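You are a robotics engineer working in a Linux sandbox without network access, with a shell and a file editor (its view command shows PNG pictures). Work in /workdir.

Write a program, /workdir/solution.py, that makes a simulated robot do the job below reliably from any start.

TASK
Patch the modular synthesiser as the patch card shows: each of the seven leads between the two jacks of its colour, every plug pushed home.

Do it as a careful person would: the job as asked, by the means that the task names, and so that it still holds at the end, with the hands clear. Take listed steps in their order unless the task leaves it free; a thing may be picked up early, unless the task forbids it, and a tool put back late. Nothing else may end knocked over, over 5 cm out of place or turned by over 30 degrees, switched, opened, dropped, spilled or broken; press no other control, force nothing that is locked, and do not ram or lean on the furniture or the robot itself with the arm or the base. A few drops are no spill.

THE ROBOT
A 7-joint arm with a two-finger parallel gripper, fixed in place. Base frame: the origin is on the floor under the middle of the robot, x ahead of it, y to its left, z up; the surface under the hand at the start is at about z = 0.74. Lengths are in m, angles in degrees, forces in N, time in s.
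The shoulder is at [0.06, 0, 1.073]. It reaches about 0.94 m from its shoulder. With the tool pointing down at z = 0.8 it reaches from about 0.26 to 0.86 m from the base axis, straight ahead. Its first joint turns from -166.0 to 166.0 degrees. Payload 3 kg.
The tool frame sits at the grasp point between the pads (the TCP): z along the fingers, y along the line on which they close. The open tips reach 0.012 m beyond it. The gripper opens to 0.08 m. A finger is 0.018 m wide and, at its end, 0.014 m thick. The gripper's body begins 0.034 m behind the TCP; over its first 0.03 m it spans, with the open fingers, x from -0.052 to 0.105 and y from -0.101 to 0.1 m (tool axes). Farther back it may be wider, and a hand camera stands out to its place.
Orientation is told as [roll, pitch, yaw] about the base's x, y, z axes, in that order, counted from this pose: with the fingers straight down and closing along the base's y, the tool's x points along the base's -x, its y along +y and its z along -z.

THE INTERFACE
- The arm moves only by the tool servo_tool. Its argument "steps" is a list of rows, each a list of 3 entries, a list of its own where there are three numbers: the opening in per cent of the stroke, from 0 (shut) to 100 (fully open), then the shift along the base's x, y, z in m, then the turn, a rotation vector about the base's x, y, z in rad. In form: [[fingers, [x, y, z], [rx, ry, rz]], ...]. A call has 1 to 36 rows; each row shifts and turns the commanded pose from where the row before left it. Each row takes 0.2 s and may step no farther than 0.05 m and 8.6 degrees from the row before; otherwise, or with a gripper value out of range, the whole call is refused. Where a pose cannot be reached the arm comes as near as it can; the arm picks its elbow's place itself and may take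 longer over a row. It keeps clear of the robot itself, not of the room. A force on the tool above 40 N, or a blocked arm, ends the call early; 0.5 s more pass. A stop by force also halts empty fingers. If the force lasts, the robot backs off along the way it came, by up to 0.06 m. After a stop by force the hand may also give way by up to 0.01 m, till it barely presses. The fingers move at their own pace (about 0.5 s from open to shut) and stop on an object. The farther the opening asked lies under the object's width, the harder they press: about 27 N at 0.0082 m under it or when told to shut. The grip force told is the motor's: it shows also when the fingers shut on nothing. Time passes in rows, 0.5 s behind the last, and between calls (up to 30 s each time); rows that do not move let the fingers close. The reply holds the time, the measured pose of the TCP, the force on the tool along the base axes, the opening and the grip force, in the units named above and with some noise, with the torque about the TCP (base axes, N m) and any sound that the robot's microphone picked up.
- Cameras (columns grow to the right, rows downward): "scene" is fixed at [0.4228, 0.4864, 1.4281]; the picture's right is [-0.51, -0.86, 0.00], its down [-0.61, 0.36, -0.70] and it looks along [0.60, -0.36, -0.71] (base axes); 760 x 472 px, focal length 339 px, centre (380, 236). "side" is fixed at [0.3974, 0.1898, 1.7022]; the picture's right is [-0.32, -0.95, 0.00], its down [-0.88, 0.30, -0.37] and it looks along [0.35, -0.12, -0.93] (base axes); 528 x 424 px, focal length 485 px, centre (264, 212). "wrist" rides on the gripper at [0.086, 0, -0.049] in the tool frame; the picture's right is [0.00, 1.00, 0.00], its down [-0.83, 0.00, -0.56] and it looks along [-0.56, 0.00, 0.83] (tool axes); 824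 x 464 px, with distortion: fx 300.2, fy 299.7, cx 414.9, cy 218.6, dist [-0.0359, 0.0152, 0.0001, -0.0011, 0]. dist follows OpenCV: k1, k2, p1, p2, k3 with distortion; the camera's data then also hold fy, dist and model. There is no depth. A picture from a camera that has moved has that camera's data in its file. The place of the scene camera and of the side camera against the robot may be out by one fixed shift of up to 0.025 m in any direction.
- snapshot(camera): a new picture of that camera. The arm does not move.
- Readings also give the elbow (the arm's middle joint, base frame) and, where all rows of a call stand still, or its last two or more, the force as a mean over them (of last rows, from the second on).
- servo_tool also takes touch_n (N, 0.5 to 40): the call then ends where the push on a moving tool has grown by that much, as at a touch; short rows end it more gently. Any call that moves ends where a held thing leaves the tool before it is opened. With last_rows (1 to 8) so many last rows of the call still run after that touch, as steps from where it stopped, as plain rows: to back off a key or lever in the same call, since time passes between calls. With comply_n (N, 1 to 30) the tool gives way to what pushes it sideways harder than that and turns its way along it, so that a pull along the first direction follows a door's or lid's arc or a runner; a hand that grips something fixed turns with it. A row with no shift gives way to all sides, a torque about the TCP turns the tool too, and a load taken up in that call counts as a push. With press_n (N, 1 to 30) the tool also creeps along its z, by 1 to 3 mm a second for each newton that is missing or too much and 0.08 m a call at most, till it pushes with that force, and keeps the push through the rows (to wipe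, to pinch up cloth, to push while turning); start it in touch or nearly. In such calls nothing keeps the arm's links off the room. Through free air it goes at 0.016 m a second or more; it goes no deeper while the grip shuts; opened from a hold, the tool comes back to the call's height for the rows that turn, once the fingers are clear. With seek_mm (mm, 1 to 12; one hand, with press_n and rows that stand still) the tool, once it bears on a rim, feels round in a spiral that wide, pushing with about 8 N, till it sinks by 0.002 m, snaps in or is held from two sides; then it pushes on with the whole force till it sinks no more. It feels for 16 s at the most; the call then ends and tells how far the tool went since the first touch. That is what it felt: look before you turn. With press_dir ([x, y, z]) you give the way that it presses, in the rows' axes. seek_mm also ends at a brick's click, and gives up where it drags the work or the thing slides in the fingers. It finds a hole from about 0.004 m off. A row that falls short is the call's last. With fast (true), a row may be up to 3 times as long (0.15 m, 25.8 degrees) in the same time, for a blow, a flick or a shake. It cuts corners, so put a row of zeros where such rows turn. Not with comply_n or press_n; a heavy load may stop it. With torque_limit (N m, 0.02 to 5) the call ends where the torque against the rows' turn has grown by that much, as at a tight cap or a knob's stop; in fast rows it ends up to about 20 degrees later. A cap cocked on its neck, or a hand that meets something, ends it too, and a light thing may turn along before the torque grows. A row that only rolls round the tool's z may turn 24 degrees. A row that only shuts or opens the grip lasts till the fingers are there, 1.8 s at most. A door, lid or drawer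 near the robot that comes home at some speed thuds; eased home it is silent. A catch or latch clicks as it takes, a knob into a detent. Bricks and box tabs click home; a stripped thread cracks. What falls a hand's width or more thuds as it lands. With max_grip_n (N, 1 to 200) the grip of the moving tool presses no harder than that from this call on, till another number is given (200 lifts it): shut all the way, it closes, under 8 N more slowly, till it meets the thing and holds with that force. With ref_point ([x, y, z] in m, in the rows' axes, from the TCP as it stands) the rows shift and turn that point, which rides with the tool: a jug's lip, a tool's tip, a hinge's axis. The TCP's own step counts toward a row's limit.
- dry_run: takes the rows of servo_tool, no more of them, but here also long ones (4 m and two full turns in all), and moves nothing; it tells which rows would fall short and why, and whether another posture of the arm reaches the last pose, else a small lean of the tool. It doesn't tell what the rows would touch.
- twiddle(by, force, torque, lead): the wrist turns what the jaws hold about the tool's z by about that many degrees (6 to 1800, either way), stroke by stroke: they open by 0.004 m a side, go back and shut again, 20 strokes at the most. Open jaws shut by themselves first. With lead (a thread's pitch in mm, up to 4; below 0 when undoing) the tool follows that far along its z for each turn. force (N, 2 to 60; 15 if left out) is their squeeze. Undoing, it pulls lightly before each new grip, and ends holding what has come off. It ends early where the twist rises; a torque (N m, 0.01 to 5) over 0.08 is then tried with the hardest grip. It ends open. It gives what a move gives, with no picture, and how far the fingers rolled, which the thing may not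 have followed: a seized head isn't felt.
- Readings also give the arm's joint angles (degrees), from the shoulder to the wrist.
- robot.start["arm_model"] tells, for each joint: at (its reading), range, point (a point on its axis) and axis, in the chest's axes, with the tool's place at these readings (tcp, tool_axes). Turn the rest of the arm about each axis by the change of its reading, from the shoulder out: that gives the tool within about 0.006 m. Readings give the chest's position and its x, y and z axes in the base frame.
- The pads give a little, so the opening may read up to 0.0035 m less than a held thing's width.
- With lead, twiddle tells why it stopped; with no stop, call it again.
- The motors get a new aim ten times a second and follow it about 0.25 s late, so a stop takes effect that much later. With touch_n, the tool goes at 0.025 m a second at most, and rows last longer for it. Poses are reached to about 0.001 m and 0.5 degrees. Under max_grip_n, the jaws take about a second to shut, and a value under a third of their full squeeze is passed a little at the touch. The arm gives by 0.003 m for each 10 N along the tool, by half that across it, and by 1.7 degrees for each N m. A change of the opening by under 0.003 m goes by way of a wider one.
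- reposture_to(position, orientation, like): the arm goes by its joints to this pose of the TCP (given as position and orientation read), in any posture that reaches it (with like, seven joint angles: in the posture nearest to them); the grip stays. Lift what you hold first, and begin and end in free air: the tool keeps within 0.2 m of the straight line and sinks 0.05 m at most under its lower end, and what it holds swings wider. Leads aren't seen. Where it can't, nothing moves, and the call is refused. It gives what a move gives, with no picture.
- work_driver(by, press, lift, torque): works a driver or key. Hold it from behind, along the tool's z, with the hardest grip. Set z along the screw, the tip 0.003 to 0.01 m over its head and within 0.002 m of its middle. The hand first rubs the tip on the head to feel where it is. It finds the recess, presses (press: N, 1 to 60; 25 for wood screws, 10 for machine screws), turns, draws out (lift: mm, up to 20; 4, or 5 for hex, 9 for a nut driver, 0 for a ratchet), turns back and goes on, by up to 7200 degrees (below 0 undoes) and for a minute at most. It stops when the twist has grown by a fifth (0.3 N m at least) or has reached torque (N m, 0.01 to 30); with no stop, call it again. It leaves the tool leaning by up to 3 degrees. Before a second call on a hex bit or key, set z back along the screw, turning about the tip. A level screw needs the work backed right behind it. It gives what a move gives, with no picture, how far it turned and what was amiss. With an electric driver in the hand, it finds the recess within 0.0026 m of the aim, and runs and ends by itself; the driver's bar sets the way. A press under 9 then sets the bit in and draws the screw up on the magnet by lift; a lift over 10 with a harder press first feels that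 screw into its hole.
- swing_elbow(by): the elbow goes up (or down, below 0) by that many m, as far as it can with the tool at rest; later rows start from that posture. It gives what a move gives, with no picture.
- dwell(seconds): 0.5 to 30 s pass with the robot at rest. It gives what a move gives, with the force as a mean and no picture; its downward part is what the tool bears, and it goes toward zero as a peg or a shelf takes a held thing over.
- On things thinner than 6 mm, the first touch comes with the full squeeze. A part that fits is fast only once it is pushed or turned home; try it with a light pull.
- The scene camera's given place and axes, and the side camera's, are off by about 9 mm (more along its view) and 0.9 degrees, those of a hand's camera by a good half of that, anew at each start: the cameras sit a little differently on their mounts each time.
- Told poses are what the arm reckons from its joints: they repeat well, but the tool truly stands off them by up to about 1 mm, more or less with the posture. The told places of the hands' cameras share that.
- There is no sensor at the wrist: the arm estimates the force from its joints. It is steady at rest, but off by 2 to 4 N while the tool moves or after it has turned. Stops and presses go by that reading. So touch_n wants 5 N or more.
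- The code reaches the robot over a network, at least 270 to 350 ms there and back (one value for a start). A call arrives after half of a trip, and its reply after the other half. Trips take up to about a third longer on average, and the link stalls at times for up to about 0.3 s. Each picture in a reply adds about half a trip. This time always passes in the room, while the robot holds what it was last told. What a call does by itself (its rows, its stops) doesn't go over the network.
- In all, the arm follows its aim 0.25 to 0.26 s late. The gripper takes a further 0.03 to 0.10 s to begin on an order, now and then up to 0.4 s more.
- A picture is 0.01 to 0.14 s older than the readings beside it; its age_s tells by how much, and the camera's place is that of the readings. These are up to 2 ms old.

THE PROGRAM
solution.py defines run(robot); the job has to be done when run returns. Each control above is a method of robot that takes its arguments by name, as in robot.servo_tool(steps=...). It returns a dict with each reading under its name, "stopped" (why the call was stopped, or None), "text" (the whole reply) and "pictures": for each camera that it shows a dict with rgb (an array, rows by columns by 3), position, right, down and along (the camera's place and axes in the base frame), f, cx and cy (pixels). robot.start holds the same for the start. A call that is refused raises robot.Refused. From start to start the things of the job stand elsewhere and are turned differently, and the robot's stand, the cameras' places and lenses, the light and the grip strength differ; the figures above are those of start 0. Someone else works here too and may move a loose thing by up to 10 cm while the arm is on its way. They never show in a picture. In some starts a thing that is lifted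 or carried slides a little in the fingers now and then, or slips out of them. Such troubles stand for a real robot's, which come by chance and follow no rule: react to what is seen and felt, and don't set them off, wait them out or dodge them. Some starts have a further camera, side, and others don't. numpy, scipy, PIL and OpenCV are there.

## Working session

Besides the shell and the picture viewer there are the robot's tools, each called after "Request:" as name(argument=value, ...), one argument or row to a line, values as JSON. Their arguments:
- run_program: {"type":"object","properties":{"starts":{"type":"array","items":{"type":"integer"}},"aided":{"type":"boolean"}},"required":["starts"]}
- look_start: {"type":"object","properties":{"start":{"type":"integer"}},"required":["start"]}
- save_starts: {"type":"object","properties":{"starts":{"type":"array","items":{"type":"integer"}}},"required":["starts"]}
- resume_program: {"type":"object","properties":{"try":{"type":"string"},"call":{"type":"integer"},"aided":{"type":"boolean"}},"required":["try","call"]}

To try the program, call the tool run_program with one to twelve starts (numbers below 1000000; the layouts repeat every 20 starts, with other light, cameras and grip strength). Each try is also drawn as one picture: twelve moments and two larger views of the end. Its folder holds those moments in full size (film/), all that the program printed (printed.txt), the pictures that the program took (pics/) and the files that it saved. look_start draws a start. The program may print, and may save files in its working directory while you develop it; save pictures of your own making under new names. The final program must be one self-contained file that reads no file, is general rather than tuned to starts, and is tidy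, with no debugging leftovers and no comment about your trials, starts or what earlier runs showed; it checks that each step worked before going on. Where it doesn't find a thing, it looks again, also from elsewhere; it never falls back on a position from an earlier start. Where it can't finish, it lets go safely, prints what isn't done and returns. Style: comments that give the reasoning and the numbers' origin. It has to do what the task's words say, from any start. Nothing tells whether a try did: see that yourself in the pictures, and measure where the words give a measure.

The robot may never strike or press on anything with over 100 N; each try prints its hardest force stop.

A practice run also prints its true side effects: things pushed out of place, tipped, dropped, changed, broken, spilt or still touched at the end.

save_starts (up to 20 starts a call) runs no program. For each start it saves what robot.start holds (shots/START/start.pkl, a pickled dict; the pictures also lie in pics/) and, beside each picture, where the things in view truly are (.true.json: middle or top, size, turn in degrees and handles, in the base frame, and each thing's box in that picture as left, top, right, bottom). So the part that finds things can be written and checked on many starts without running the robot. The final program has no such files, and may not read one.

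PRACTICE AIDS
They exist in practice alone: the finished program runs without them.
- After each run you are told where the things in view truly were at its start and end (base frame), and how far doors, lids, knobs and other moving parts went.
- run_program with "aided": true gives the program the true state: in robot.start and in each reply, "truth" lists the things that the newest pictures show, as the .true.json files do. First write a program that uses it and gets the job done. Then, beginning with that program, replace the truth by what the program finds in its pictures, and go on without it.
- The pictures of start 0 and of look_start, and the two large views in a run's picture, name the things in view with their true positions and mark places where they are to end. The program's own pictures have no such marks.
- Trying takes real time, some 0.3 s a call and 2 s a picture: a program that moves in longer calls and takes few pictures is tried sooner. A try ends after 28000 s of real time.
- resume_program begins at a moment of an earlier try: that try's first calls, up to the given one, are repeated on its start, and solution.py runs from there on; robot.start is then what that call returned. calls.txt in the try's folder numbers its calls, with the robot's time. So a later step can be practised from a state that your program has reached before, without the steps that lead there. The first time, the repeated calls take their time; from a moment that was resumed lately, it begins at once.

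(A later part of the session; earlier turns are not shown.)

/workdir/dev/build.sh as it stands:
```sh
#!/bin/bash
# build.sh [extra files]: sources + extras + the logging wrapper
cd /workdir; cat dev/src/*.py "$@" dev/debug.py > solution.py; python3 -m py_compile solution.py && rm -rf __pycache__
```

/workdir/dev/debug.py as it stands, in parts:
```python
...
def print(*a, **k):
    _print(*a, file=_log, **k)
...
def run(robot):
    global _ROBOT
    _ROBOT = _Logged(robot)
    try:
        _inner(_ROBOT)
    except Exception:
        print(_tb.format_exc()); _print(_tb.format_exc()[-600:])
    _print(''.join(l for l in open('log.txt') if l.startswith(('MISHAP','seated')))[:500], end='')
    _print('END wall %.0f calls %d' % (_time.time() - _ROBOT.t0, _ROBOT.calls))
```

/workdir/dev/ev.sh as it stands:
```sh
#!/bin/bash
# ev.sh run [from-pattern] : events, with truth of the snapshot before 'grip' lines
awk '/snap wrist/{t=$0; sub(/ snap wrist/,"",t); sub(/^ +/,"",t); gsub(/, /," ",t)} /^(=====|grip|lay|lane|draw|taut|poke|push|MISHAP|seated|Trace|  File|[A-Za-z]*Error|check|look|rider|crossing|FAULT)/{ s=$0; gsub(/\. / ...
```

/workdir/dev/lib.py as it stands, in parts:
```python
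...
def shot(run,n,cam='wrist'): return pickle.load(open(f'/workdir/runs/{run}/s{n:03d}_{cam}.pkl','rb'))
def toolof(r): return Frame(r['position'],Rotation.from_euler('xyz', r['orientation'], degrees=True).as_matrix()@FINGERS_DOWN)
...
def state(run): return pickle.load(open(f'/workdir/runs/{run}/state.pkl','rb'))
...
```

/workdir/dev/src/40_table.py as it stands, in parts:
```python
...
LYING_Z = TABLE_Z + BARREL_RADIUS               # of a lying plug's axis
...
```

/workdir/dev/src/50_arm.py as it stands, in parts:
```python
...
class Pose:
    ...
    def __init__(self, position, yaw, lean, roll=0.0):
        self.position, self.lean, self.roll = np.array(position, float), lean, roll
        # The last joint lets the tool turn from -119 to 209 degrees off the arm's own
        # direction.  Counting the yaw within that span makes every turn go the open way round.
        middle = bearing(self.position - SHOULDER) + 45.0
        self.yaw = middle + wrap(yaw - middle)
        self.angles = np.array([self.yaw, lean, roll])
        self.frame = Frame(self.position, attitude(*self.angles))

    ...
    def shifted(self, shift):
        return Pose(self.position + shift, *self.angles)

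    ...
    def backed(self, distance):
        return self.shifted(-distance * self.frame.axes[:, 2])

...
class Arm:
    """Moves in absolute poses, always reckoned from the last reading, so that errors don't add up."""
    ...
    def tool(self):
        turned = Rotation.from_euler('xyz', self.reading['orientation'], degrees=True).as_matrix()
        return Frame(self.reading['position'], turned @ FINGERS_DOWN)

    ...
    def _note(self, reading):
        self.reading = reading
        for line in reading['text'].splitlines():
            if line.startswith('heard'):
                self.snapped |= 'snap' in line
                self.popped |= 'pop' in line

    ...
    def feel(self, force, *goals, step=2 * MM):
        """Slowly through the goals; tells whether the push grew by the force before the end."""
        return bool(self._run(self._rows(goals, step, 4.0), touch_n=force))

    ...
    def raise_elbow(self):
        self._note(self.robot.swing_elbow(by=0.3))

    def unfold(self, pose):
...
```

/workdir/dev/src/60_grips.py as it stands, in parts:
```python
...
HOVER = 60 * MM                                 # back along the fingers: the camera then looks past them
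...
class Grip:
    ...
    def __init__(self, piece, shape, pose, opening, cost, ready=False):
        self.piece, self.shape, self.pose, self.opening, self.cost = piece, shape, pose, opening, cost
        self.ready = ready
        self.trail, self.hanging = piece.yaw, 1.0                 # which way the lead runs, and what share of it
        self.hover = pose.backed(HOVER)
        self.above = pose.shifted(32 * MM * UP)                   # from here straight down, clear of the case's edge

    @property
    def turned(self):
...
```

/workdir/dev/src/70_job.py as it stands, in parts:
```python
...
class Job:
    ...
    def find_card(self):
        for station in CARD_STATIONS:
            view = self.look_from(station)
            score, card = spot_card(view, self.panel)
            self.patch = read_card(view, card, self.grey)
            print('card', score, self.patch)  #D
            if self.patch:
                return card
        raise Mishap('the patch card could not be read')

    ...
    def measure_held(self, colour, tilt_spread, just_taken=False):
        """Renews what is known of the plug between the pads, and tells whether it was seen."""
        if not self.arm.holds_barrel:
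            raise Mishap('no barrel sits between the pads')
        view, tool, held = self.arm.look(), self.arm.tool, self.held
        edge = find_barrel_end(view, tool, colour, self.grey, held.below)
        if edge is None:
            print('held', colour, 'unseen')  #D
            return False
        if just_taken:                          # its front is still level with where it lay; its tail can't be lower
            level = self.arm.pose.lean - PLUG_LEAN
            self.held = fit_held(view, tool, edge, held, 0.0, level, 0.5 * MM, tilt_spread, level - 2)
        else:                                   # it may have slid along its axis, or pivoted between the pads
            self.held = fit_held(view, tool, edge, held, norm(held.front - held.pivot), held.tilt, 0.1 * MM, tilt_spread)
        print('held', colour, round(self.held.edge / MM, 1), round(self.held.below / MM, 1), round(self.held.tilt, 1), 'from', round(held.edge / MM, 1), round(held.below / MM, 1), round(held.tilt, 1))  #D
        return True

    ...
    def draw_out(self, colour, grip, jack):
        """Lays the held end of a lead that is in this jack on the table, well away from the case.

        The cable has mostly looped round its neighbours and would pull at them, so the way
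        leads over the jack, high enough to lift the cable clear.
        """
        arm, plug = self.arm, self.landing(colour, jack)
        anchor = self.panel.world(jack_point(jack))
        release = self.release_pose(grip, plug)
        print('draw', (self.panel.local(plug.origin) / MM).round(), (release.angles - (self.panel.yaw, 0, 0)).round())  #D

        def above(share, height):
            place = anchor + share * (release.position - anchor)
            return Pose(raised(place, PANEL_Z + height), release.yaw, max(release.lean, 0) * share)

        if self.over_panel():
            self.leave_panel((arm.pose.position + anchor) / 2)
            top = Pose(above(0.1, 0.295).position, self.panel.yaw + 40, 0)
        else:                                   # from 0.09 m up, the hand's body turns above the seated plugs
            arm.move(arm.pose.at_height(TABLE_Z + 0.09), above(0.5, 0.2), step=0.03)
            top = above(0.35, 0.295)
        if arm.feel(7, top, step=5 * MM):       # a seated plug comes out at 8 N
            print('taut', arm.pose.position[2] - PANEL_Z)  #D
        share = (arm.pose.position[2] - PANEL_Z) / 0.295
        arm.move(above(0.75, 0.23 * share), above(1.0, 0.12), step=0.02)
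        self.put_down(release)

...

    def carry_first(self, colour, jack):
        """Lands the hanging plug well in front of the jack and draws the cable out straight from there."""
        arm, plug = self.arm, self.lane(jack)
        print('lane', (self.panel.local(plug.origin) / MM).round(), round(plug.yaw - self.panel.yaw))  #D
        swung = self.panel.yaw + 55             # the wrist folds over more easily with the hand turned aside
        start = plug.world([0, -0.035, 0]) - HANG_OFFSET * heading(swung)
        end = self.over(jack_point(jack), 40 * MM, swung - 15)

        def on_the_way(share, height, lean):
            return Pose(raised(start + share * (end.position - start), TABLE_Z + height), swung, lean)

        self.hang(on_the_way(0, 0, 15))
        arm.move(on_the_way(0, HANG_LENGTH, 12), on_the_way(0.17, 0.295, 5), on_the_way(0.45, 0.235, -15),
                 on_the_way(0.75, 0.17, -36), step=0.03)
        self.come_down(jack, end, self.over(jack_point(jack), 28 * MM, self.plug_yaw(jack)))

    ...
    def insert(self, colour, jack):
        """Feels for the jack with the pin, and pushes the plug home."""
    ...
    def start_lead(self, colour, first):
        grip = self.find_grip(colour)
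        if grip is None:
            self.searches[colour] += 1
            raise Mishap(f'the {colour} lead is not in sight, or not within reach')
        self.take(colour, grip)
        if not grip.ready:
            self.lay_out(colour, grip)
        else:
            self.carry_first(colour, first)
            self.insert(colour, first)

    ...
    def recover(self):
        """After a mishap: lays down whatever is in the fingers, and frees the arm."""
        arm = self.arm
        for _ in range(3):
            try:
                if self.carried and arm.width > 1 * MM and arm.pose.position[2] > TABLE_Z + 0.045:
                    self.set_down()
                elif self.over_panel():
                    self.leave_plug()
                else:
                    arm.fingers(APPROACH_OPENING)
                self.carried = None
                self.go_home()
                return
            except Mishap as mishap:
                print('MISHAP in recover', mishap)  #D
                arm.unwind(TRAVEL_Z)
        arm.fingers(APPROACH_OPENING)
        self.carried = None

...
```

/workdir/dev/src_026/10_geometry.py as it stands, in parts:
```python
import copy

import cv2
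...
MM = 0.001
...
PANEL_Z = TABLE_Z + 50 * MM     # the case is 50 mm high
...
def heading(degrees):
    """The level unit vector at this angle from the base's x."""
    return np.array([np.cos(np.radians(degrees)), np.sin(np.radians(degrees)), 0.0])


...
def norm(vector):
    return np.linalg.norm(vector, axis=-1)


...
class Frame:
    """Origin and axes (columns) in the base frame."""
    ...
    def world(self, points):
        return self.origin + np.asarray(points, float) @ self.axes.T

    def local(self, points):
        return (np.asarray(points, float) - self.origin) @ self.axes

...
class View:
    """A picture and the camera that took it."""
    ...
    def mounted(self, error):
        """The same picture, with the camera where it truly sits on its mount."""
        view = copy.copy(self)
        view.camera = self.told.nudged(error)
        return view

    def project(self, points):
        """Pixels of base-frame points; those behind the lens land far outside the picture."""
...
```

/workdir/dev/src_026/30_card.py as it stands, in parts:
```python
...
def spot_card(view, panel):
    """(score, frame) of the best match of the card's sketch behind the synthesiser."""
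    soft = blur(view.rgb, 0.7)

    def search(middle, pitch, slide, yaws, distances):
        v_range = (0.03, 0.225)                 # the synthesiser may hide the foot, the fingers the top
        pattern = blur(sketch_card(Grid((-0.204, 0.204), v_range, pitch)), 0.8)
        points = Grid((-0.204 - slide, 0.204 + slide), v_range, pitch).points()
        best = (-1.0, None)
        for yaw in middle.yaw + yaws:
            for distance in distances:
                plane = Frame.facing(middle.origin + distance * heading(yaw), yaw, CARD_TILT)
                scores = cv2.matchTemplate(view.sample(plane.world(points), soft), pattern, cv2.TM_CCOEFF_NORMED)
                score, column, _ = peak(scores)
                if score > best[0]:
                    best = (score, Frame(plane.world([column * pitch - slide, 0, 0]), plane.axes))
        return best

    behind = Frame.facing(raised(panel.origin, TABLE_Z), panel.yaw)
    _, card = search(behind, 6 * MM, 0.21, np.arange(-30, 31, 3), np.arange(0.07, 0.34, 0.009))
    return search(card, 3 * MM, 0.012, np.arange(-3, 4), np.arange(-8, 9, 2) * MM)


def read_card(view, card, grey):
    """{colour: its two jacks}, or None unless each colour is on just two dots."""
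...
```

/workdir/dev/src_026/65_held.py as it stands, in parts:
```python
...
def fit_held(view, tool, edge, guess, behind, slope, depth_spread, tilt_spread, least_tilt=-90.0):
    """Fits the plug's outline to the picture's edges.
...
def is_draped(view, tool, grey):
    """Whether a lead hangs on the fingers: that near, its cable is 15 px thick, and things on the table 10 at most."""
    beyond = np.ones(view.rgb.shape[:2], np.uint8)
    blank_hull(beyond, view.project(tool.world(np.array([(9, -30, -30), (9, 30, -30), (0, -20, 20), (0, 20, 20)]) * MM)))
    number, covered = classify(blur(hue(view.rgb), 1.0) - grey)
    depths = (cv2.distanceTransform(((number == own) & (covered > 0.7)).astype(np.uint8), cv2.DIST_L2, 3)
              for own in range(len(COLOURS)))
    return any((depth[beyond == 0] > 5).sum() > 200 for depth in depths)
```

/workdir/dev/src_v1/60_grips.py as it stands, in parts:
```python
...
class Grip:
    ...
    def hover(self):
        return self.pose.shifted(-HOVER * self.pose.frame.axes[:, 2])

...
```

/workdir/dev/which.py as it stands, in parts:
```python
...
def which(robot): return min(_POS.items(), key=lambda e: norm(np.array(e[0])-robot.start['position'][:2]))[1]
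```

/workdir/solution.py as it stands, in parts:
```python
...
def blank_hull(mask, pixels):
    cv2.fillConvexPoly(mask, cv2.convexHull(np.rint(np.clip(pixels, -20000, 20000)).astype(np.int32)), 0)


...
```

```bash
cd /workdir; cat > dev/t35.py <<'E'
exec(open('/workdir/dev/lib.py').read())
for run,n in (('026_start31',524),('026_start31',530),('026_start37',195),('026_start34',83),('026_start34',428)):
    st=state(run); s=shot(run,n); tool=toolof(s['r']); v=View(s['pic']).mounted(st['mount']); P=Frame(*st['panel'])
    pose=Arm.pose.fget(type('A',(),dict(tool=tool)))
    eye=v.camera.origin; c=tool.world([0.012,0,0.015]); hit=eye+(c-eye)*(eye[2]-LYING_Z)/(eye[2]-c[2])
    print(run,n,'lean',round(pose.lean),'tcp',(P.local(tool.origin)/MM).round(),'eye',(P.local(eye)/MM).round(),'blank begins',(P.local(hit)/MM).round(),'aim',(P.local(tool.world([0,0,0.07]))/MM).round())
E
python3 dev/t35.py; grep -n -B3 -A3 '#530 snap' runs/026_start31/log.txt | cut -c1-220; dev/ev.sh 026_start31 'pink' | head -60
```

```text
026_start31 524 lean 45 tcp [  80. -137.    6.] eye [  69. -119.  105.] blank begins [  80. -118.  -45.] aim [ 71. -88. -44.]
026_start31 530 lean 45 tcp [  79. -139.    6.] eye [  70. -120.  105.] blank begins [  81. -120.  -45.] aim [ 74. -90. -44.]
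026_start37 195 lean 0 tcp [-233.   14.   26.] eye [-295.   67.   73.] blank begins [-189.  -14.  -45.] aim [-224.   22.  -43.]
026_start34 83 lean 30 tcp [-162. -128.   15.] eye [-160.  -79.  109.] blank begins [-162. -126.  -46.] aim [-160.  -93.  -45.]
026_start34 428 lean 45 tcp [-144. -148.    7.] eye [-149. -125.  109.] blank begins [-147. -131.  -46.] aim [-153.  -99.  -42.]
675-   #528 dry_run every row is in reach
676-grip pink ready [ 72. -89. -45.] [186.  45.   0.] 3.4
677-   #529 servo[32] t=1019.4 w=1388 p=[0.5136, -0.1015, 0.7959] o=[-0.1, 45.0, -179.0] f=[-0.5, -1.5, -3.0] g=0.0180 q=[-103, 67, 62, 143, -156, 29, -98] e=[0.07, -0.31, 1.16]  
678:   #530 snap wrist [98, -43, 11] t0 [78, -111, -34] t53
679-   #531 dry_run every row is in reach
680-grip pink barrel [  75. -107.  -45.] [  6. -15.   0.] 5.6
681-   #532 servo[32] t=1028.7 w=1395 p=[0.5344, -0.0996, 0.8134] o=[-0.1, -14.9, 1.2] f=[-0.4, -1.3, -1.0] g=0.0180 q=[-68, 30, 44, 140, -73, 13, 40] e=[0.19, -0.17, 1.32]  
crossing {'pink', 'yellow', 'blue'}
poke 0 0 7.0 2 0 | #84 [-43 -10 65] t3 [-154 -43 11] t0
push 0 snap 1.0 7 0.5
===== yellow 2
grip yellow ready [-176 -187 -46] [133 45 0] 1.3 | #96 [-158 -226 -46] t90 [-173 -186 -46] t90
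crossing set()
lane [-125 -261 -46] -7
poke 0 0 7.0 -1 0 | #111 [-194 -183 -43] t75 [-98 -44 53] t2
push 0 snap 0.2 6 0.1
===== yellow 3
grip yellow ready [-193 -167 -46] [ 1 30 0] 1.6 | #121 [-193 -171 -46] t90 [-97 -43 11] t1
crossing set()
poke 0 0 3.7 6 15 | #134 [-16 -3 65] t14 [-97 -43 11] t1
push 0 snap 0.1 12 -0.2
===== blue 4
grip blue cable [-239 31 -45] [-72 -15 0] 7.0 | #147 [-203 20 -44] t84 [-205 41 -44] t85
crossing {'pink'}
lay [-120 -234 -47] -75 0.4
===== blue 4
grip blue ready [-143 -237 -46] [-68 45 0] 0.3 | #166 [158 -93 -45] t90 [-141 -237 -43] t76
crossing set()
lane [ -69 -261 -46] -7
poke 0 0 6.2 2 0 | #181 [-96 -159 -39] t67 [-43 -44 54] t1
push 0 snap 0.4 8 -0.4
===== blue 5
grip blue barrel [ -99 -156 -45] [19 0 0] 3.6 | #191 [-95 -159 -39] t67 [-41 -43 11] t1
crossing set()
draw [ -42 -263 -45] [ 0 15 0]
===== blue 5
grip blue ready [ -45 -256 -45] [28 45 0] 0.1 | #209 [-42 -257 -45] t90 [-41 -43 11] t1
crossing set()
poke 0 0 1.4 -1 2 | #222 [14 -10 65] t0 [-41 -43 11] t0
poke 0 -2.2 -0.1 2 0 | #227 [14 -8 37] t1 [-41 -43 11] t0
poke 0 2.2 0.2 3 2 | #232 [15 -12 36] t2 [-41 -43 11] t0
poke 1.9 -1.1 7.0 2 3 | #237 [13 -7 36] t3 [-41 -43 11] t0
push 0 snap 0.6 8 1.0
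===== green 6
grip green ready [222 114 -45] [-105 45 0] 2.2 | #249 [220 113 -45] t90 [217 155 -45] t90
crossing set()
lane [ -97 -261 -46] -7
poke 0 0 6.6 4 3 | #264 [-70 -44 55] t3 [-130 -205 -43] t75
push 0 - 2.7 8 0.5
push 2 snap 0.8 12 0.9
===== green 7
grip green ready [-138 -176 -45] [24 30 0] 1.8 | #275 [-69 -43 11] t1 [-135 -178 -42] t76
crossing set()
poke 0 0 6.3 0 4 | #288 [-69 -43 11] t0 [41 -9 65] t3
push 0 snap 0.8 7 0.6
===== orange 8
grip orange ready [246 24 -45] [-118 45 0] 0.6 | #300 
crossing set()
lane [-153 -261 -46] -7
poke 0 0 6.4 0 0 | #315 
push 0 snap 0.8 6 -0.1
===== orange 9
grip orange barrel [-173 -154 -45] [12 0 0] 3.6 | #325 
crossing set()
draw [-126 -263 -46] [ 0 15 0]
===== orange 9
grip orange barrel [-174 -138 -45] [ 16 -15 0] 3.9 | #343 
```

```bash
cd /workdir; cat dev/exp_fault.py dev/which.py; ls runs | awk -F_ '{print $1}' | sort | uniq -c | tail -12; df -h /workdir | tail -1
```

```text
def run(robot):
    k = which(robot); job = Job(robot); arm = job.arm
    only = {3: ['green', 'orange'], 6: ['green', 'orange'], 11: ['red', 'blue'], 4: ['red', 'yellow', 'blue'], 2: ['red', 'yellow', 'blue'], 14: ['red', 'yellow', 'blue']}[k]
    missing = job.missing
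    job.missing = lambda: [c for c in missing() if c in only]
    done = set(); insert = job.insert
    def once(tag):
        if tag in done: return False
        done.add(tag); print('FAULT', tag); return True
    def insert2(colour, jack):
        if k == 4 and colour == 'red' and jack[0] == 'front' and once('a'): raise Mishap('fault first')
        if k == 4 and colour == 'blue' and jack[0] == 'back' and once('b'): raise Mishap('fault second')
        if k == 2 and colour == 'yellow' and jack[0] == 'back' and once('c'):
            arm.fingers(0.018); arm.fingers(0.0); raise Mishap('fault drop second')
        if k == 14 and colour == 'blue' and jack[0] == 'front' and once('f'):
            arm.fingers(0.018); arm.fingers(0.0); raise Mishap('fault drop first')
        insert(colour, jack)
        if k == 14 and colour == 'red' and jack[0] == 'front' and once('d'): job.fetches[colour] = 9
        if k == 4 and colour == 'blue' and jack[0] == 'back' and once('e'):
            del job.seated[('back', 5)], job.seated[('front', 2)]; arm.popped = True
    job.insert = insert2
    job.run()
_POS= {(0.5309, -0.1513): 0, (0.397, 0.1043): 1, (0.3733, -0.1056): 2, (0.4923, -0.0039): 3, (0.3611, -0.3239): 4, (0.4707, 0.1176): 5, (0.4503, 0.2486): 6, (0.4536, -0.1733): 7, (0.4731, 0.107): 8, (0.4494, -0.0251): 9, (0.3543, -0.4188): 10, (0.4648, -0.1405): 11, (0.3701, -0.2435): 12, (0.4611, -0.1264): 13, (0.3254, -0.3402): 14, (0.3868, -0.1244): 15, (0.0107, -0.4024): 16, (0.3963, 0.1068): 17, (0.3611, 0.3386): 18, (0.391, 0.125): 19}
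def which(robot): return min(_POS.items(), key=lambda e: norm(np.array(e[0])-robot.start['position'][:2]))[1]
      6 016
      2 017
      2 018
      2 019
     10 020
      6 021
      6 022
      1 023
      1 024
      1 025
     12 026
      1 027
/dev/vda        252G   12G   70G  14% /
```

```bash
cd /workdir; python3 - <<'E'
p='dev/src/60_grips.py'; s=open(p).read()
s=s.replace("""        self.hover = pose.backed(HOVER)
""","""        self.hover = pose.backed(HOVER)
        if not ready:                                             # the pin may point at the fingers, and has to show
            self.hover = self.hover.shifted(-10 * MM * heading(piece.yaw))
""")
open(p,'w').write(s)
E
cat > dev/exp_fault2.py <<'E'
def run(robot):
    k = which(robot); job = Job(robot); arm = job.arm
    only = {10: ['red', 'orange'], 11: ['red', 'pink'], 4: ['blue', 'purple'], 14: ['yellow', 'green']}[k]
    missing = job.missing
    job.missing = lambda: [c for c in missing() if c in only]
    done = set(); insert = job.insert
    def once(tag):
        if tag in done: return False
        done.add(tag); print('FAULT', tag); return True
    def insert2(colour, jack):
        insert(colour, jack)
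        if jack[0] == 'front' and once(colour): job.fetches[colour] = 9
    job.insert = insert2
    job.run()
E
dev/build.sh dev/which.py dev/exp_fault2.py
```

```text
(no output)
```

Request:
run_program(
  starts=[50,51,44,54],
  aided=true,
)

```text
start 50: the program ran to its end; ended at 490 s after 256 calls; force stops 0; side effects: none; picture: runs/028_start50/film.png
truly, at the start (base frame, m): red modular lead middle [0.782, -0.239, 0.743]; red patch plug middle [0.709, -0.324, 0.745], turned 108.0 degrees; red patch plug middle [0.748, -0.336, 0.745], turned 151.0 degrees; blue modular lead middle [0.789, -0.15, 0.744]; blue patch plug middle [0.706, -0.219, 0.745], turned -41.0 degrees; blue patch plug middle [0.733, -0.243, 0.745], turned -41.0 degrees; pink modular lead middle [0.766, -0.095, 0.743]; pink patch plug middle [0.662, -0.141, 0.745], turned 1.0 degrees; pink patch plug middle [0.69, -0.16, 0.745], turned -49.0 degrees; yellow modular lead middle [0.637, -0.021, 0.743]; yellow patch plug middle [0.557, -0.095, 0.745], turned -26.0 degrees; yellow patch plug middle [0.591, -0.12, 0.745], turned 29.0 degrees; green modular lead middle [0.422, -0.718, 0.743]; green patch plug middle [0.508, -0.653, 0.745], turned 103.0 degrees; green patch plug middle [0.527, -0.69, 0.745], turned -40.0 degrees; orange modular lead middle [0.258, -0.619, 0.743]
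truly, at the end (base frame, m): red modular lead middle [0.592, -0.282, 0.847]; red patch plug middle [0.579, -0.203, 0.801], turned -55.0 degrees; red patch plug middle [0.524, -0.306, 0.801], turned -65.0 degrees; blue modular lead middle [0.791, -0.146, 0.744]; blue patch plug middle [0.694, -0.206, 0.745], turned -49.0 degrees; blue patch plug middle [0.735, -0.236, 0.745], turned -45.0 degrees; pink modular lead middle [0.766, -0.095, 0.743]; pink patch plug middle [0.662, -0.141, 0.745], turned -11.0 degrees; pink patch plug middle [0.69, -0.16, 0.745], turned -50.0 degrees; yellow modular lead middle [0.637, -0.021, 0.743]; yellow patch plug middle [0.559, -0.096, 0.745], turned -24.0 degrees; yellow patch plug middle [0.591, -0.12, 0.745], turned -15.0 degrees; green modular lead middle [0.422, -0.718, 0.743]; green patch plug middle [0.508, -0.653, 0.745], turned 103.0 degrees; green patch plug middle [0.527, -0.69, 0.745], turned -40.0 degrees; orange modular lead middle [0.525, -0.29, 0.85]
seated 4 set()
END wall 677 calls 256

start 51: the program ran to its end; ended at 0 s after 0 calls; force stops 0; side effects: none; picture: runs/028_start51/film.png
truly, at the start (base frame, m): red modular lead middle [0.805, 0.28, 0.744]; red patch plug middle [0.825, 0.179, 0.745], turned -156.0 degrees; red patch plug middle [0.869, 0.187, 0.745], turned -154.0 degrees; blue modular lead middle [0.796, 0.332, 0.744]; blue patch plug middle [0.741, 0.237, 0.745], turned -70.0 degrees; blue patch plug middle [0.777, 0.228, 0.745], turned -69.0 degrees; pink modular lead middle [0.696, 0.332, 0.743]; pink patch plug middle [0.65, 0.233, 0.745], turned -4.0 degrees; pink patch plug middle [0.69, 0.223, 0.745], turned 146.0 degrees; yellow modular lead middle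 [0.435, 0.249, 0.743]; yellow patch plug middle [0.446, 0.141, 0.745], turned 28.0 degrees; yellow patch plug middle [0.486, 0.154, 0.745], turned 82.0 degrees; green modular lead middle [0.776, -0.369, 0.743]; green patch plug middle [0.754, -0.262, 0.745], turned 167.0 degrees; green patch plug middle [0.796, -0.262, 0.745], turned 25.0 degrees; orange modular lead middle [0.624, -0.381, 0.743]
truly, at the end (base frame, m): red modular lead middle [0.805, 0.28, 0.744]; red patch plug middle [0.825, 0.179, 0.745], turned -156.0 degrees; red patch plug middle [0.869, 0.187, 0.745], turned -154.0 degrees; blue modular lead middle [0.796, 0.332, 0.744]; blue patch plug middle [0.741, 0.237, 0.745], turned -70.0 degrees; blue patch plug middle [0.777, 0.228, 0.745], turned -69.0 degrees; pink modular lead middle [0.696, 0.332, 0.743]; pink patch plug middle [0.65, 0.233, 0.745], turned -4.0 degrees; pink patch plug middle [0.69, 0.223, 0.745], turned 146.0 degrees; yellow modular lead middle [0.435, 0.249, 0.743]; yellow patch plug middle [0.446, 0.141, 0.745], turned 28.0 degrees; yellow patch plug middle [0.486, 0.154, 0.745], turned 82.0 degrees; green modular lead middle [0.776, -0.369, 0.743]; green patch plug middle [0.754, -0.262, 0.745], turned 167.0 degrees; green patch plug middle [0.796, -0.262, 0.745], turned 25.0 degrees; orange modular lead middle [0.624, -0.381, 0.743]
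Traceback (most recent call last):
  File "solution.py", line 1837, in run
    _inner(_ROBOT)
    ~~~~~~^^^^^^^^
  File "solution.py", line 1776, in run
    only = {10: ['red', 'orange'], 11: ['red', 'pink'], 4: ['blue', 'purple'], 14: ['yellow', 'green']}[k]
           ~~~~~~~~~~~~~~~~~~~~~~~~~~~~~~~~~~~~~~~~~~~~~~~~~~~~~~~~~~~~~~~~~~~~~~~~~~~~~~~~~~~~~~~~~~~~^^^
KeyError: 18

END wall 0 calls 0

start 44: the program ran to its end; ended at 0 s after 0 calls; force stops 0; side effects: none; picture: runs/028_start44/film.png
truly, at the start (base frame, m): red modular lead middle [0.808, 0.378, 0.743]; red patch plug middle [0.786, 0.271, 0.745], turned 156.0 degrees; red patch plug middle [0.828, 0.271, 0.745], turned 161.0 degrees; blue modular lead middle [0.717, 0.354, 0.743]; blue patch plug middle [0.714, 0.245, 0.745], turned 19.0 degrees; blue patch plug middle [0.755, 0.252, 0.745], turned 169.0 degrees; pink modular lead middle [0.636, 0.372, 0.743]; pink patch plug middle [0.606, 0.267, 0.745], turned 5.0 degrees; pink patch plug middle [0.648, 0.264, 0.745], turned 155.0 degrees; yellow modular lead middle [0.57, 0.386, 0.743]; yellow patch plug middle [0.533, 0.284, 0.745], turned 2.0 degrees; yellow patch plug middle [0.574, 0.278, 0.745], turned 56.0 degrees; green modular lead middle [0.792, -0.365, 0.743]; green patch plug middle [0.777, -0.258, 0.745], turned 164.0 degrees; green patch plug middle [0.819, -0.26, 0.745], turned 22.0 degrees; orange modular lead middle [0.68, -0.339, 0.743]
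truly, at the end (base frame, m): red modular lead middle [0.808, 0.378, 0.743]; red patch plug middle [0.786, 0.271, 0.745], turned 156.0 degrees; red patch plug middle [0.828, 0.271, 0.745], turned 161.0 degrees; blue modular lead middle [0.717, 0.354, 0.743]; blue patch plug middle [0.714, 0.245, 0.745], turned 19.0 degrees; blue patch plug middle [0.755, 0.252, 0.745], turned 169.0 degrees; pink modular lead middle [0.636, 0.372, 0.743]; pink patch plug middle [0.606, 0.267, 0.745], turned 5.0 degrees; pink patch plug middle [0.648, 0.264, 0.745], turned 155.0 degrees; yellow modular lead middle [0.57, 0.386, 0.743]; yellow patch plug middle [0.533, 0.284, 0.745], turned 2.0 degrees; yellow patch plug middle [0.574, 0.278, 0.745], turned 56.0 degrees; green modular lead middle [0.792, -0.365, 0.743]; green patch plug middle [0.777, -0.258, 0.745], turned 164.0 degrees; green patch plug middle [0.819, -0.26, 0.745], turned 22.0 degrees; orange modular lead middle [0.68, -0.339, 0.743]
Traceback (most recent call last):
  File "solution.py", line 1837, in run
    _inner(_ROBOT)
    ~~~~~~^^^^^^^^
  File "solution.py", line 1776, in run
    only = {10: ['red', 'orange'], 11: ['red', 'pink'], 4: ['blue', 'purple'], 14: ['yellow', 'green']}[k]
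           ~~~~~~~~~~~~~~~~~~~~~~~~~~~~~~~~~~~~~~~~~~~~~~~~~~~~~~~~~~~~~~~~~~~~~~~~~~~~~~~~~~~~~~~~~~~~^^^
KeyError: 19

END wall 0 calls 0

start 54: the program ran to its end; ended at 494 s after 268 calls; force stops 0; side effects: none; picture: runs/028_start54/film.png
truly, at the start (base frame, m): red modular lead middle [0.834, 0.249, 0.743]; red patch plug middle [0.807, 0.144, 0.745], turned 153.0 degrees; red patch plug middle [0.848, 0.141, 0.745], turned 158.0 degrees; blue modular lead middle [0.744, 0.304, 0.743]; blue patch plug middle [0.733, 0.196, 0.745], turned 16.0 degrees; blue patch plug middle [0.775, 0.2, 0.745], turned 166.0 degrees; pink modular lead middle [0.553, 0.202, 0.743]; pink patch plug middle [0.502, 0.107, 0.745], turned -7.0 degrees; pink patch plug middle [0.542, 0.094, 0.745], turned 143.0 degrees; yellow modular lead middle [0.626, 0.334, 0.742]; yellow patch plug middle [0.613, 0.226, 0.745], turned 9.0 degrees; yellow patch plug middle [0.655, 0.229, 0.745], turned 175.0 degrees; green modular lead middle [0.762, -0.435, 0.743]; green patch plug middle [0.768, -0.327, 0.745], turned 153.0 degrees; green patch plug middle [0.809, -0.337, 0.745], turned 10.0 degrees; orange modular lead middle [0.689, -0.474, 0.743]
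truly, at the end (base frame, m): red modular lead middle [0.834, 0.249, 0.743]; red patch plug middle [0.807, 0.144, 0.745], turned 153.0 degrees; red patch plug middle [0.848, 0.141, 0.745], turned 158.0 degrees; blue modular lead middle [0.744, 0.304, 0.743]; blue patch plug middle [0.733, 0.196, 0.745], turned 16.0 degrees; blue patch plug middle [0.775, 0.2, 0.745], turned 166.0 degrees; pink modular lead middle [0.553, 0.202, 0.743]; pink patch plug middle [0.503, 0.107, 0.745], turned -10.0 degrees; pink patch plug middle [0.542, 0.094, 0.745], turned 143.0 degrees; yellow modular lead middle [0.724, -0.011, 0.835]; yellow patch plug middle [0.695, -0.073, 0.801], turned 163.0 degrees; yellow patch plug middle [0.654, 0.007, 0.801], turned -175.0 degrees; green modular lead middle [0.726, -0.056, 0.848]; green patch plug middle [0.656, -0.021, 0.801], turned 36.0 degrees; green patch plug middle [0.7, -0.129, 0.801], turned -24.0 degrees; orange modular lead middle [0.683, -0.474, 0.743]
seated 4 set()
END wall 702 calls 268
```

```bash
cd /workdir; for r in 028_start50 028_start54; do dev/ev.sh $r | cut -c1-110 | grep -v crossing; grep -c REFUSED runs/$r/log.txt; done
```

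```text
===== red 0
grip red barrel [-159 134 -45] [-63 0 -10] 5.1 | #32 [-160 135 -45] t90 [-179 171 -45] t90
lay [ 270 -234 -46] 75 0.5
===== red 0
grip red ready [ 271 -232 -45] [17 45 0] 0.1 | #52 [270 -233 -45] t92 [-3 -134 -45] t90
lane [-127 -261 -45] 7
poke 0 0 6.0 4 6 | #67 [-153 -43 55] t8 [-162 -131 -42] t75
push 0 - 1.9 11 -0.1
push 2 snap 0.0 13 0.4
FAULT red
===== red 1
lane [ -28 -223 -45] 35
poke 0 0 6.6 2 3 | #95 [-154 -43 54] t2 [-117 -152 -42] t76
push 0 - 1.8 9 0.9
push 2 snap 0.1 12 0.8
===== red 1
grip red barrel [-121 -147 -45] [17 0 0] 4.4 | #106 [-154 -43 11] t1 [-119 -148 -43] t78
draw [-154 -263 -45] [ 0 15 0]
===== red 1
grip red ready [-158 -212 -45] [23 30 0] 1.1 | #124 [-154 -43 11] t0 [-157 -214 -43] t82
poke 0 0 6.4 4 8 | #137 [-154 -43 11] t0 [-42 -6 67] t6
push 0 snap 0.4 12 0.7
===== orange 2
grip orange ready [269 60 -45] [-99 45 0] 0.5 | #150 
lane [-153 -261 -45] -7
poke 0 0 7.1 0 3 | #165 
push 0 - 2.2 8 1.1
push 2 snap 0.1 9 0.7
FAULT orange
===== orange 3
lane [ 0 -223 -45] 35
poke 0 0 0.3 0 4 | #191 
poke 0 -2.2 6.3 6 5 | #196 
push 0 - 2.5 11 0.5
push 2 snap -0.4 14 1.0
===== orange 3
grip orange barrel [ -37 -148 -45] [13 0 0] 4.3 | #207 
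draw [-126 -263 -45] [ 0 15 0]
===== orange 3
grip orange ready [-125 -175 -45] [18 30 0] 2.3 | #225 
poke 0 0 5.1 4 6 | #238 
push 0 snap 0.2 11 0.6
check 0.5 -1.5 0.0 -1.5 - - - - - - - - - -
seated 4 set()
0
===== yellow 0
grip yellow barrel [-323 -23 -46] [89 0 0] 3.9 | #28 [-319 -65 -46] t90 [-318 -23 -46] t90
lay [ 270 -300 -46] 75 0.4
===== yellow 0
grip yellow ready [ 271 -302 -45] [75 45 0] 0.4 | #46 [-76 -242 -46] t90 [272 -302 -44] t87
lane [-125 -261 -46] -7
poke 0 0 1.1 2 0 | #61 [-210 -192 -38] t75 [-98 -42 53] t1
poke 0 -2.2 6.3 3 0 | #66 [-209 -191 -37] t80 [-98 -42 37] t0
push 0 - 2.3 9 0.0
push 2 snap 0.0 14 0.9
FAULT yellow
===== yellow 1
lane [ 28 -223 -45] 35
poke 0 0 0.8 2 2 | #91 [-18 -179 -42] t75 [-99 -41 55] t0
poke 0 -2.2 7.0 2 3 | #96 [-57 -148 -45] t90 [-98 -41 37] t0
push 0 snap -0.2 10 0.0
===== yellow 1
grip yellow barrel [ -60 -146 -45] [ 61 0 -10] 4.7 | #106 [-57 -148 -45] t90 [-97 -43 11] t1
draw [ -98 -263 -46] [-0 15 0]
===== yellow 1
grip yellow ready [-115 -216 -46] [26 30 0] 1.1 | #124 [-113 -219 -46] t90 [-97 -43 11] t0
poke 0 0 3.1 8 16 | #137 [-16 -3 65] t14 [-97 -43 11] t0
push 0 - 3.5 17 -0.3
push 2 - 3.2 17 0.9
push -2 - 3.3 18 -0.1
push 4 - 2.6 16 2.0
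push -4 snap -1.0 18 -1.9
push regrip snap 5.6
===== green 2
grip green ready [247 43 -45] [-130 45 0] 3.1 | #161 [245 41 -45] t90 [259 81 -45] t90
lane [ -97 -261 -46] -7
poke 0 0 5.7 6 0 | #176 [-71 -43 54] t4 [-136 -221 -43] t75
push 0 - 5.6 14 0.5
push 2 - 5.1 14 1.1
push -2 - 4.5 14 -0.4
push 4 - 3.9 15 1.5
push -4 - 3.7 15 -1.0
push regrip snap 3.8
FAULT green
===== green 3
lane [ 56 -223 -45] 35
poke 0 0 7.1 2 0 | #210 [-70 -44 54] t0 [-30 -176 -42] t76
push 0 snap -0.6 10 0.0
===== green 3
grip green barrel [ -42 -162 -45] [ 55 0 -10] 4.5 | #220 [-69 -44 11] t1 [-39 -164 -44] t85
draw [ -70 -263 -46] [0 0 0]
===== green 3
grip green ready [ -80 -242 -46] [22 45 0] 0.1 | #238 [-69 -44 11] t0 [-77 -245 -46] t90
poke 0 0 6.0 2 2 | #251 [-69 -44 11] t0 [42 -8 65] t0
push 0 snap -0.1 10 0.4
check - - - - 0.0 -1.0 0.5 -0.5 - - - - - -
seated 4 set()
0
```

```bash
cd /workdir; ls runs/028_start50 | grep -v pkl; ls runs/028_start50/film; cat runs/028_start50/printed.txt; awk 'length>120 && !/#D$/ {print FILENAME": "FNR}' dev/src/*.py
```

```text
calls.txt
film
film.png
log.txt
pics
printed.txt
solution.py
00_0s.png
01_24s.png
02_52s.png
03_79s.png
04_105s.png
05_133s.png
06_161s.png
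07_205s.png
08_256s.png
09_321s.png
10_397s.png
11_490s.png
seated 4 set()
END wall 677 calls 256
dev/src/65_held.py: 103
dev/src/70_job.py: 218
```

```bash
cd /workdir; cp -r dev/src dev/src_028; python3 - <<'E'
import re
def sub(p,a,b):
    s=open(p).read(); assert s.count(a)==1,(p,a,s.count(a)); open(p,'w').write(s.replace(a,b))
sub('dev/src/10_geometry.py','import copy\n','''"""Patches a modular synthesiser as its patch card shows.

Survey: the panel is matched against a drawing of it, which also places the wrist camera on its
mount; the card behind it is read; the table is mapped from above by colour.

Each lead: a plug is taken by its barrel, measured between the pads, felt into its jack and pressed
till it snaps; then the same with the other plug.  A lead that can't be taken so is first laid out
on the free table.  Every step begins with a fresh look, so a lead that was moved or has slipped
is simply taken again.  At the end the camera checks that every plug stands home in its jack.

Lengths are in m, angles in degrees and forces in N, unless a comment says otherwise.
"""

import copy
''')
sub('dev/src/65_held.py','''    blank_hull(beyond, view.project(tool.world(np.array([(9, -30, -30), (9, 30, -30), (0, -20, 20), (0, 20, 20)]) * MM)))
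''','''    between_fingers = np.array([(9, -30, -30), (9, 30, -30), (0, -20, 20), (0, 20, 20)]) * MM
    blank_hull(beyond, view.project(tool.world(between_fingers)))
''')
sub('dev/src/70_job.py','''            self.held = fit_held(view, tool, edge, held, norm(held.front - held.pivot), held.tilt, 0.1 * MM, tilt_spread)
''','''            behind = norm(held.front - held.pivot)
            self.held = fit_held(view, tool, edge, held, behind, held.tilt, 0.1 * MM, tilt_spread)
''')
sub('dev/src/70_job.py','''        if arm.feel(7, top, step=5 * MM):       # a seated plug comes out at 8 N
            print('taut', arm.pose.position[2] - PANEL_Z)  #D
''','''        arm.feel(7, top, step=5 * MM)           # up till the cable is taut; a seated plug comes out at 8 N
        print('taut', arm.pose.position[2] - PANEL_Z)  #D
''')
sub('dev/src/70_job.py','''                print('MISHAP in recover', mishap)  #D
''','''                print('MISHAP in recover', mishap)  #D
                self.trouble = str(mishap)
''')
sub('dev/src/70_job.py','''            score, card = spot_card(view, self.panel)
            self.patch = read_card(view, card, self.grey)
            print('card', score, self.patch)  #D
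''','''            card = spot_card(view, self.panel)
            self.patch = read_card(view, card, self.grey)
            print('card', self.patch)  #D
''')
sub('dev/src/30_card.py','''"""(score, frame) of the best match of the card's sketch behind the synthesiser."""''','''"""The frame of the best match of the card's sketch behind the synthesiser."""''')
sub('dev/src/30_card.py','''        return best

    behind''','''        return best[1]

    behind''')
sub('dev/src/30_card.py','''    _, card = search(behind''','''    card = search(behind''')
sub('dev/src/50_arm.py','''        self._note(self.robot.swing_elbow(by=0.3))
''','''        with contextlib.suppress(self.robot.Refused):
            self._note(self.robot.swing_elbow(by=0.3))
''')
sub('dev/src/10_geometry.py','import copy\n','import contextlib\nimport copy\n')
E
cat > dev/final.sh <<'E'
#!/bin/bash
# final.sh: the sources without the debug lines and without the wrapper
cd /workdir; cat dev/src/*.py | grep -v '#D$' > solution.py; python3 -m py_compile solution.py && rm -rf __pycache__; grep -n 'print(' solution.py; wc solution.py
E
chmod +x dev/final.sh; dev/final.sh; python3 - <<'E'
# unused names, as a stand-in for pyflakes
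import ast,collections
src=open('/workdir/solution.py').read(); t=ast.parse(src)
loads=collections.Counter(n.id for n in ast.walk(t) if isinstance(n,ast.Name) and isinstance(n.ctx,ast.Load))
attrs=collections.Counter(n.attr for n in ast.walk(t) if isinstance(n,ast.Attribute) and isinstance(n.ctx,ast.Load))
for n in ast.walk(t):
    if isinstance(n,(ast.FunctionDef,ast.ClassDef)) and not loads[n.name] and not attrs[n.name] and not n.name.startswith('__'): print('unused def',n.name)
    if isinstance(n,ast.Attribute) and isinstance(n.ctx,ast.Store) and not attrs[n.attr]: print('unused attr',n.attr)
    if isinstance(n,ast.FunctionDef):
        st={m.id for m in ast.walk(n) if isinstance(m,ast.Name) and isinstance(m.ctx,ast.Store)}|{a.arg for a in n.args.args}
        ld={m.id for m in ast.walk(n) if isinstance(m,ast.Name) and isinstance(m.ctx,ast.Load)}
        if st-ld-{'_','self','cls'}: print(n.name,st-ld-{'_','self','cls'})
for n in t.body:
    if isinstance(n,ast.Assign):
        for m in ast.walk(n):
            if isinstance(m,ast.Name) and isinstance(m.ctx,ast.Store) and not loads[m.id]: print('unused const',m.id)
E
```

```text
1742:            print(f'Not done: no lead is patched, because {self.trouble}.')
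1757:            print(f"Not done: {'; '.join(faults)}. The last trouble: {self.trouble}.")
1759:            print('All seven leads are patched as the card shows, and every plug is home.')
 1763 10765 87308 solution.py
carry_first {'colour'}
unused attr roll
```

```bash
cd /workdir; sed -i 's/def carry_first(self, colour, jack)/def carry_first(self, jack)/; s/self.carry_first(colour, first)/self.carry_first(first)/' dev/src/70_job.py
sed -i 's/self.position, self.lean, self.roll = np.array(position, float), lean, roll/self.position, self.lean = np.array(position, float), lean/' dev/src/50_arm.py
grep -n 'carry_first\|\.roll' dev/src/*.py; python3 - <<'E'
p='/workdir/dev/debug.py'; s=open(p).read()
s=s.replace("if l.startswith(('MISHAP','seated')))[:500]","if l.startswith(('MISHAP','seated','Not done')))[:400]")
open(p,'w').write(s)
E
dev/build.sh
```

```text
dev/src/70_job.py:398:    def carry_first(self, jack):
dev/src/70_job.py:594:            self.carry_first(first)
dev/src/70_job.py:627:            self.carry_first(first)
```

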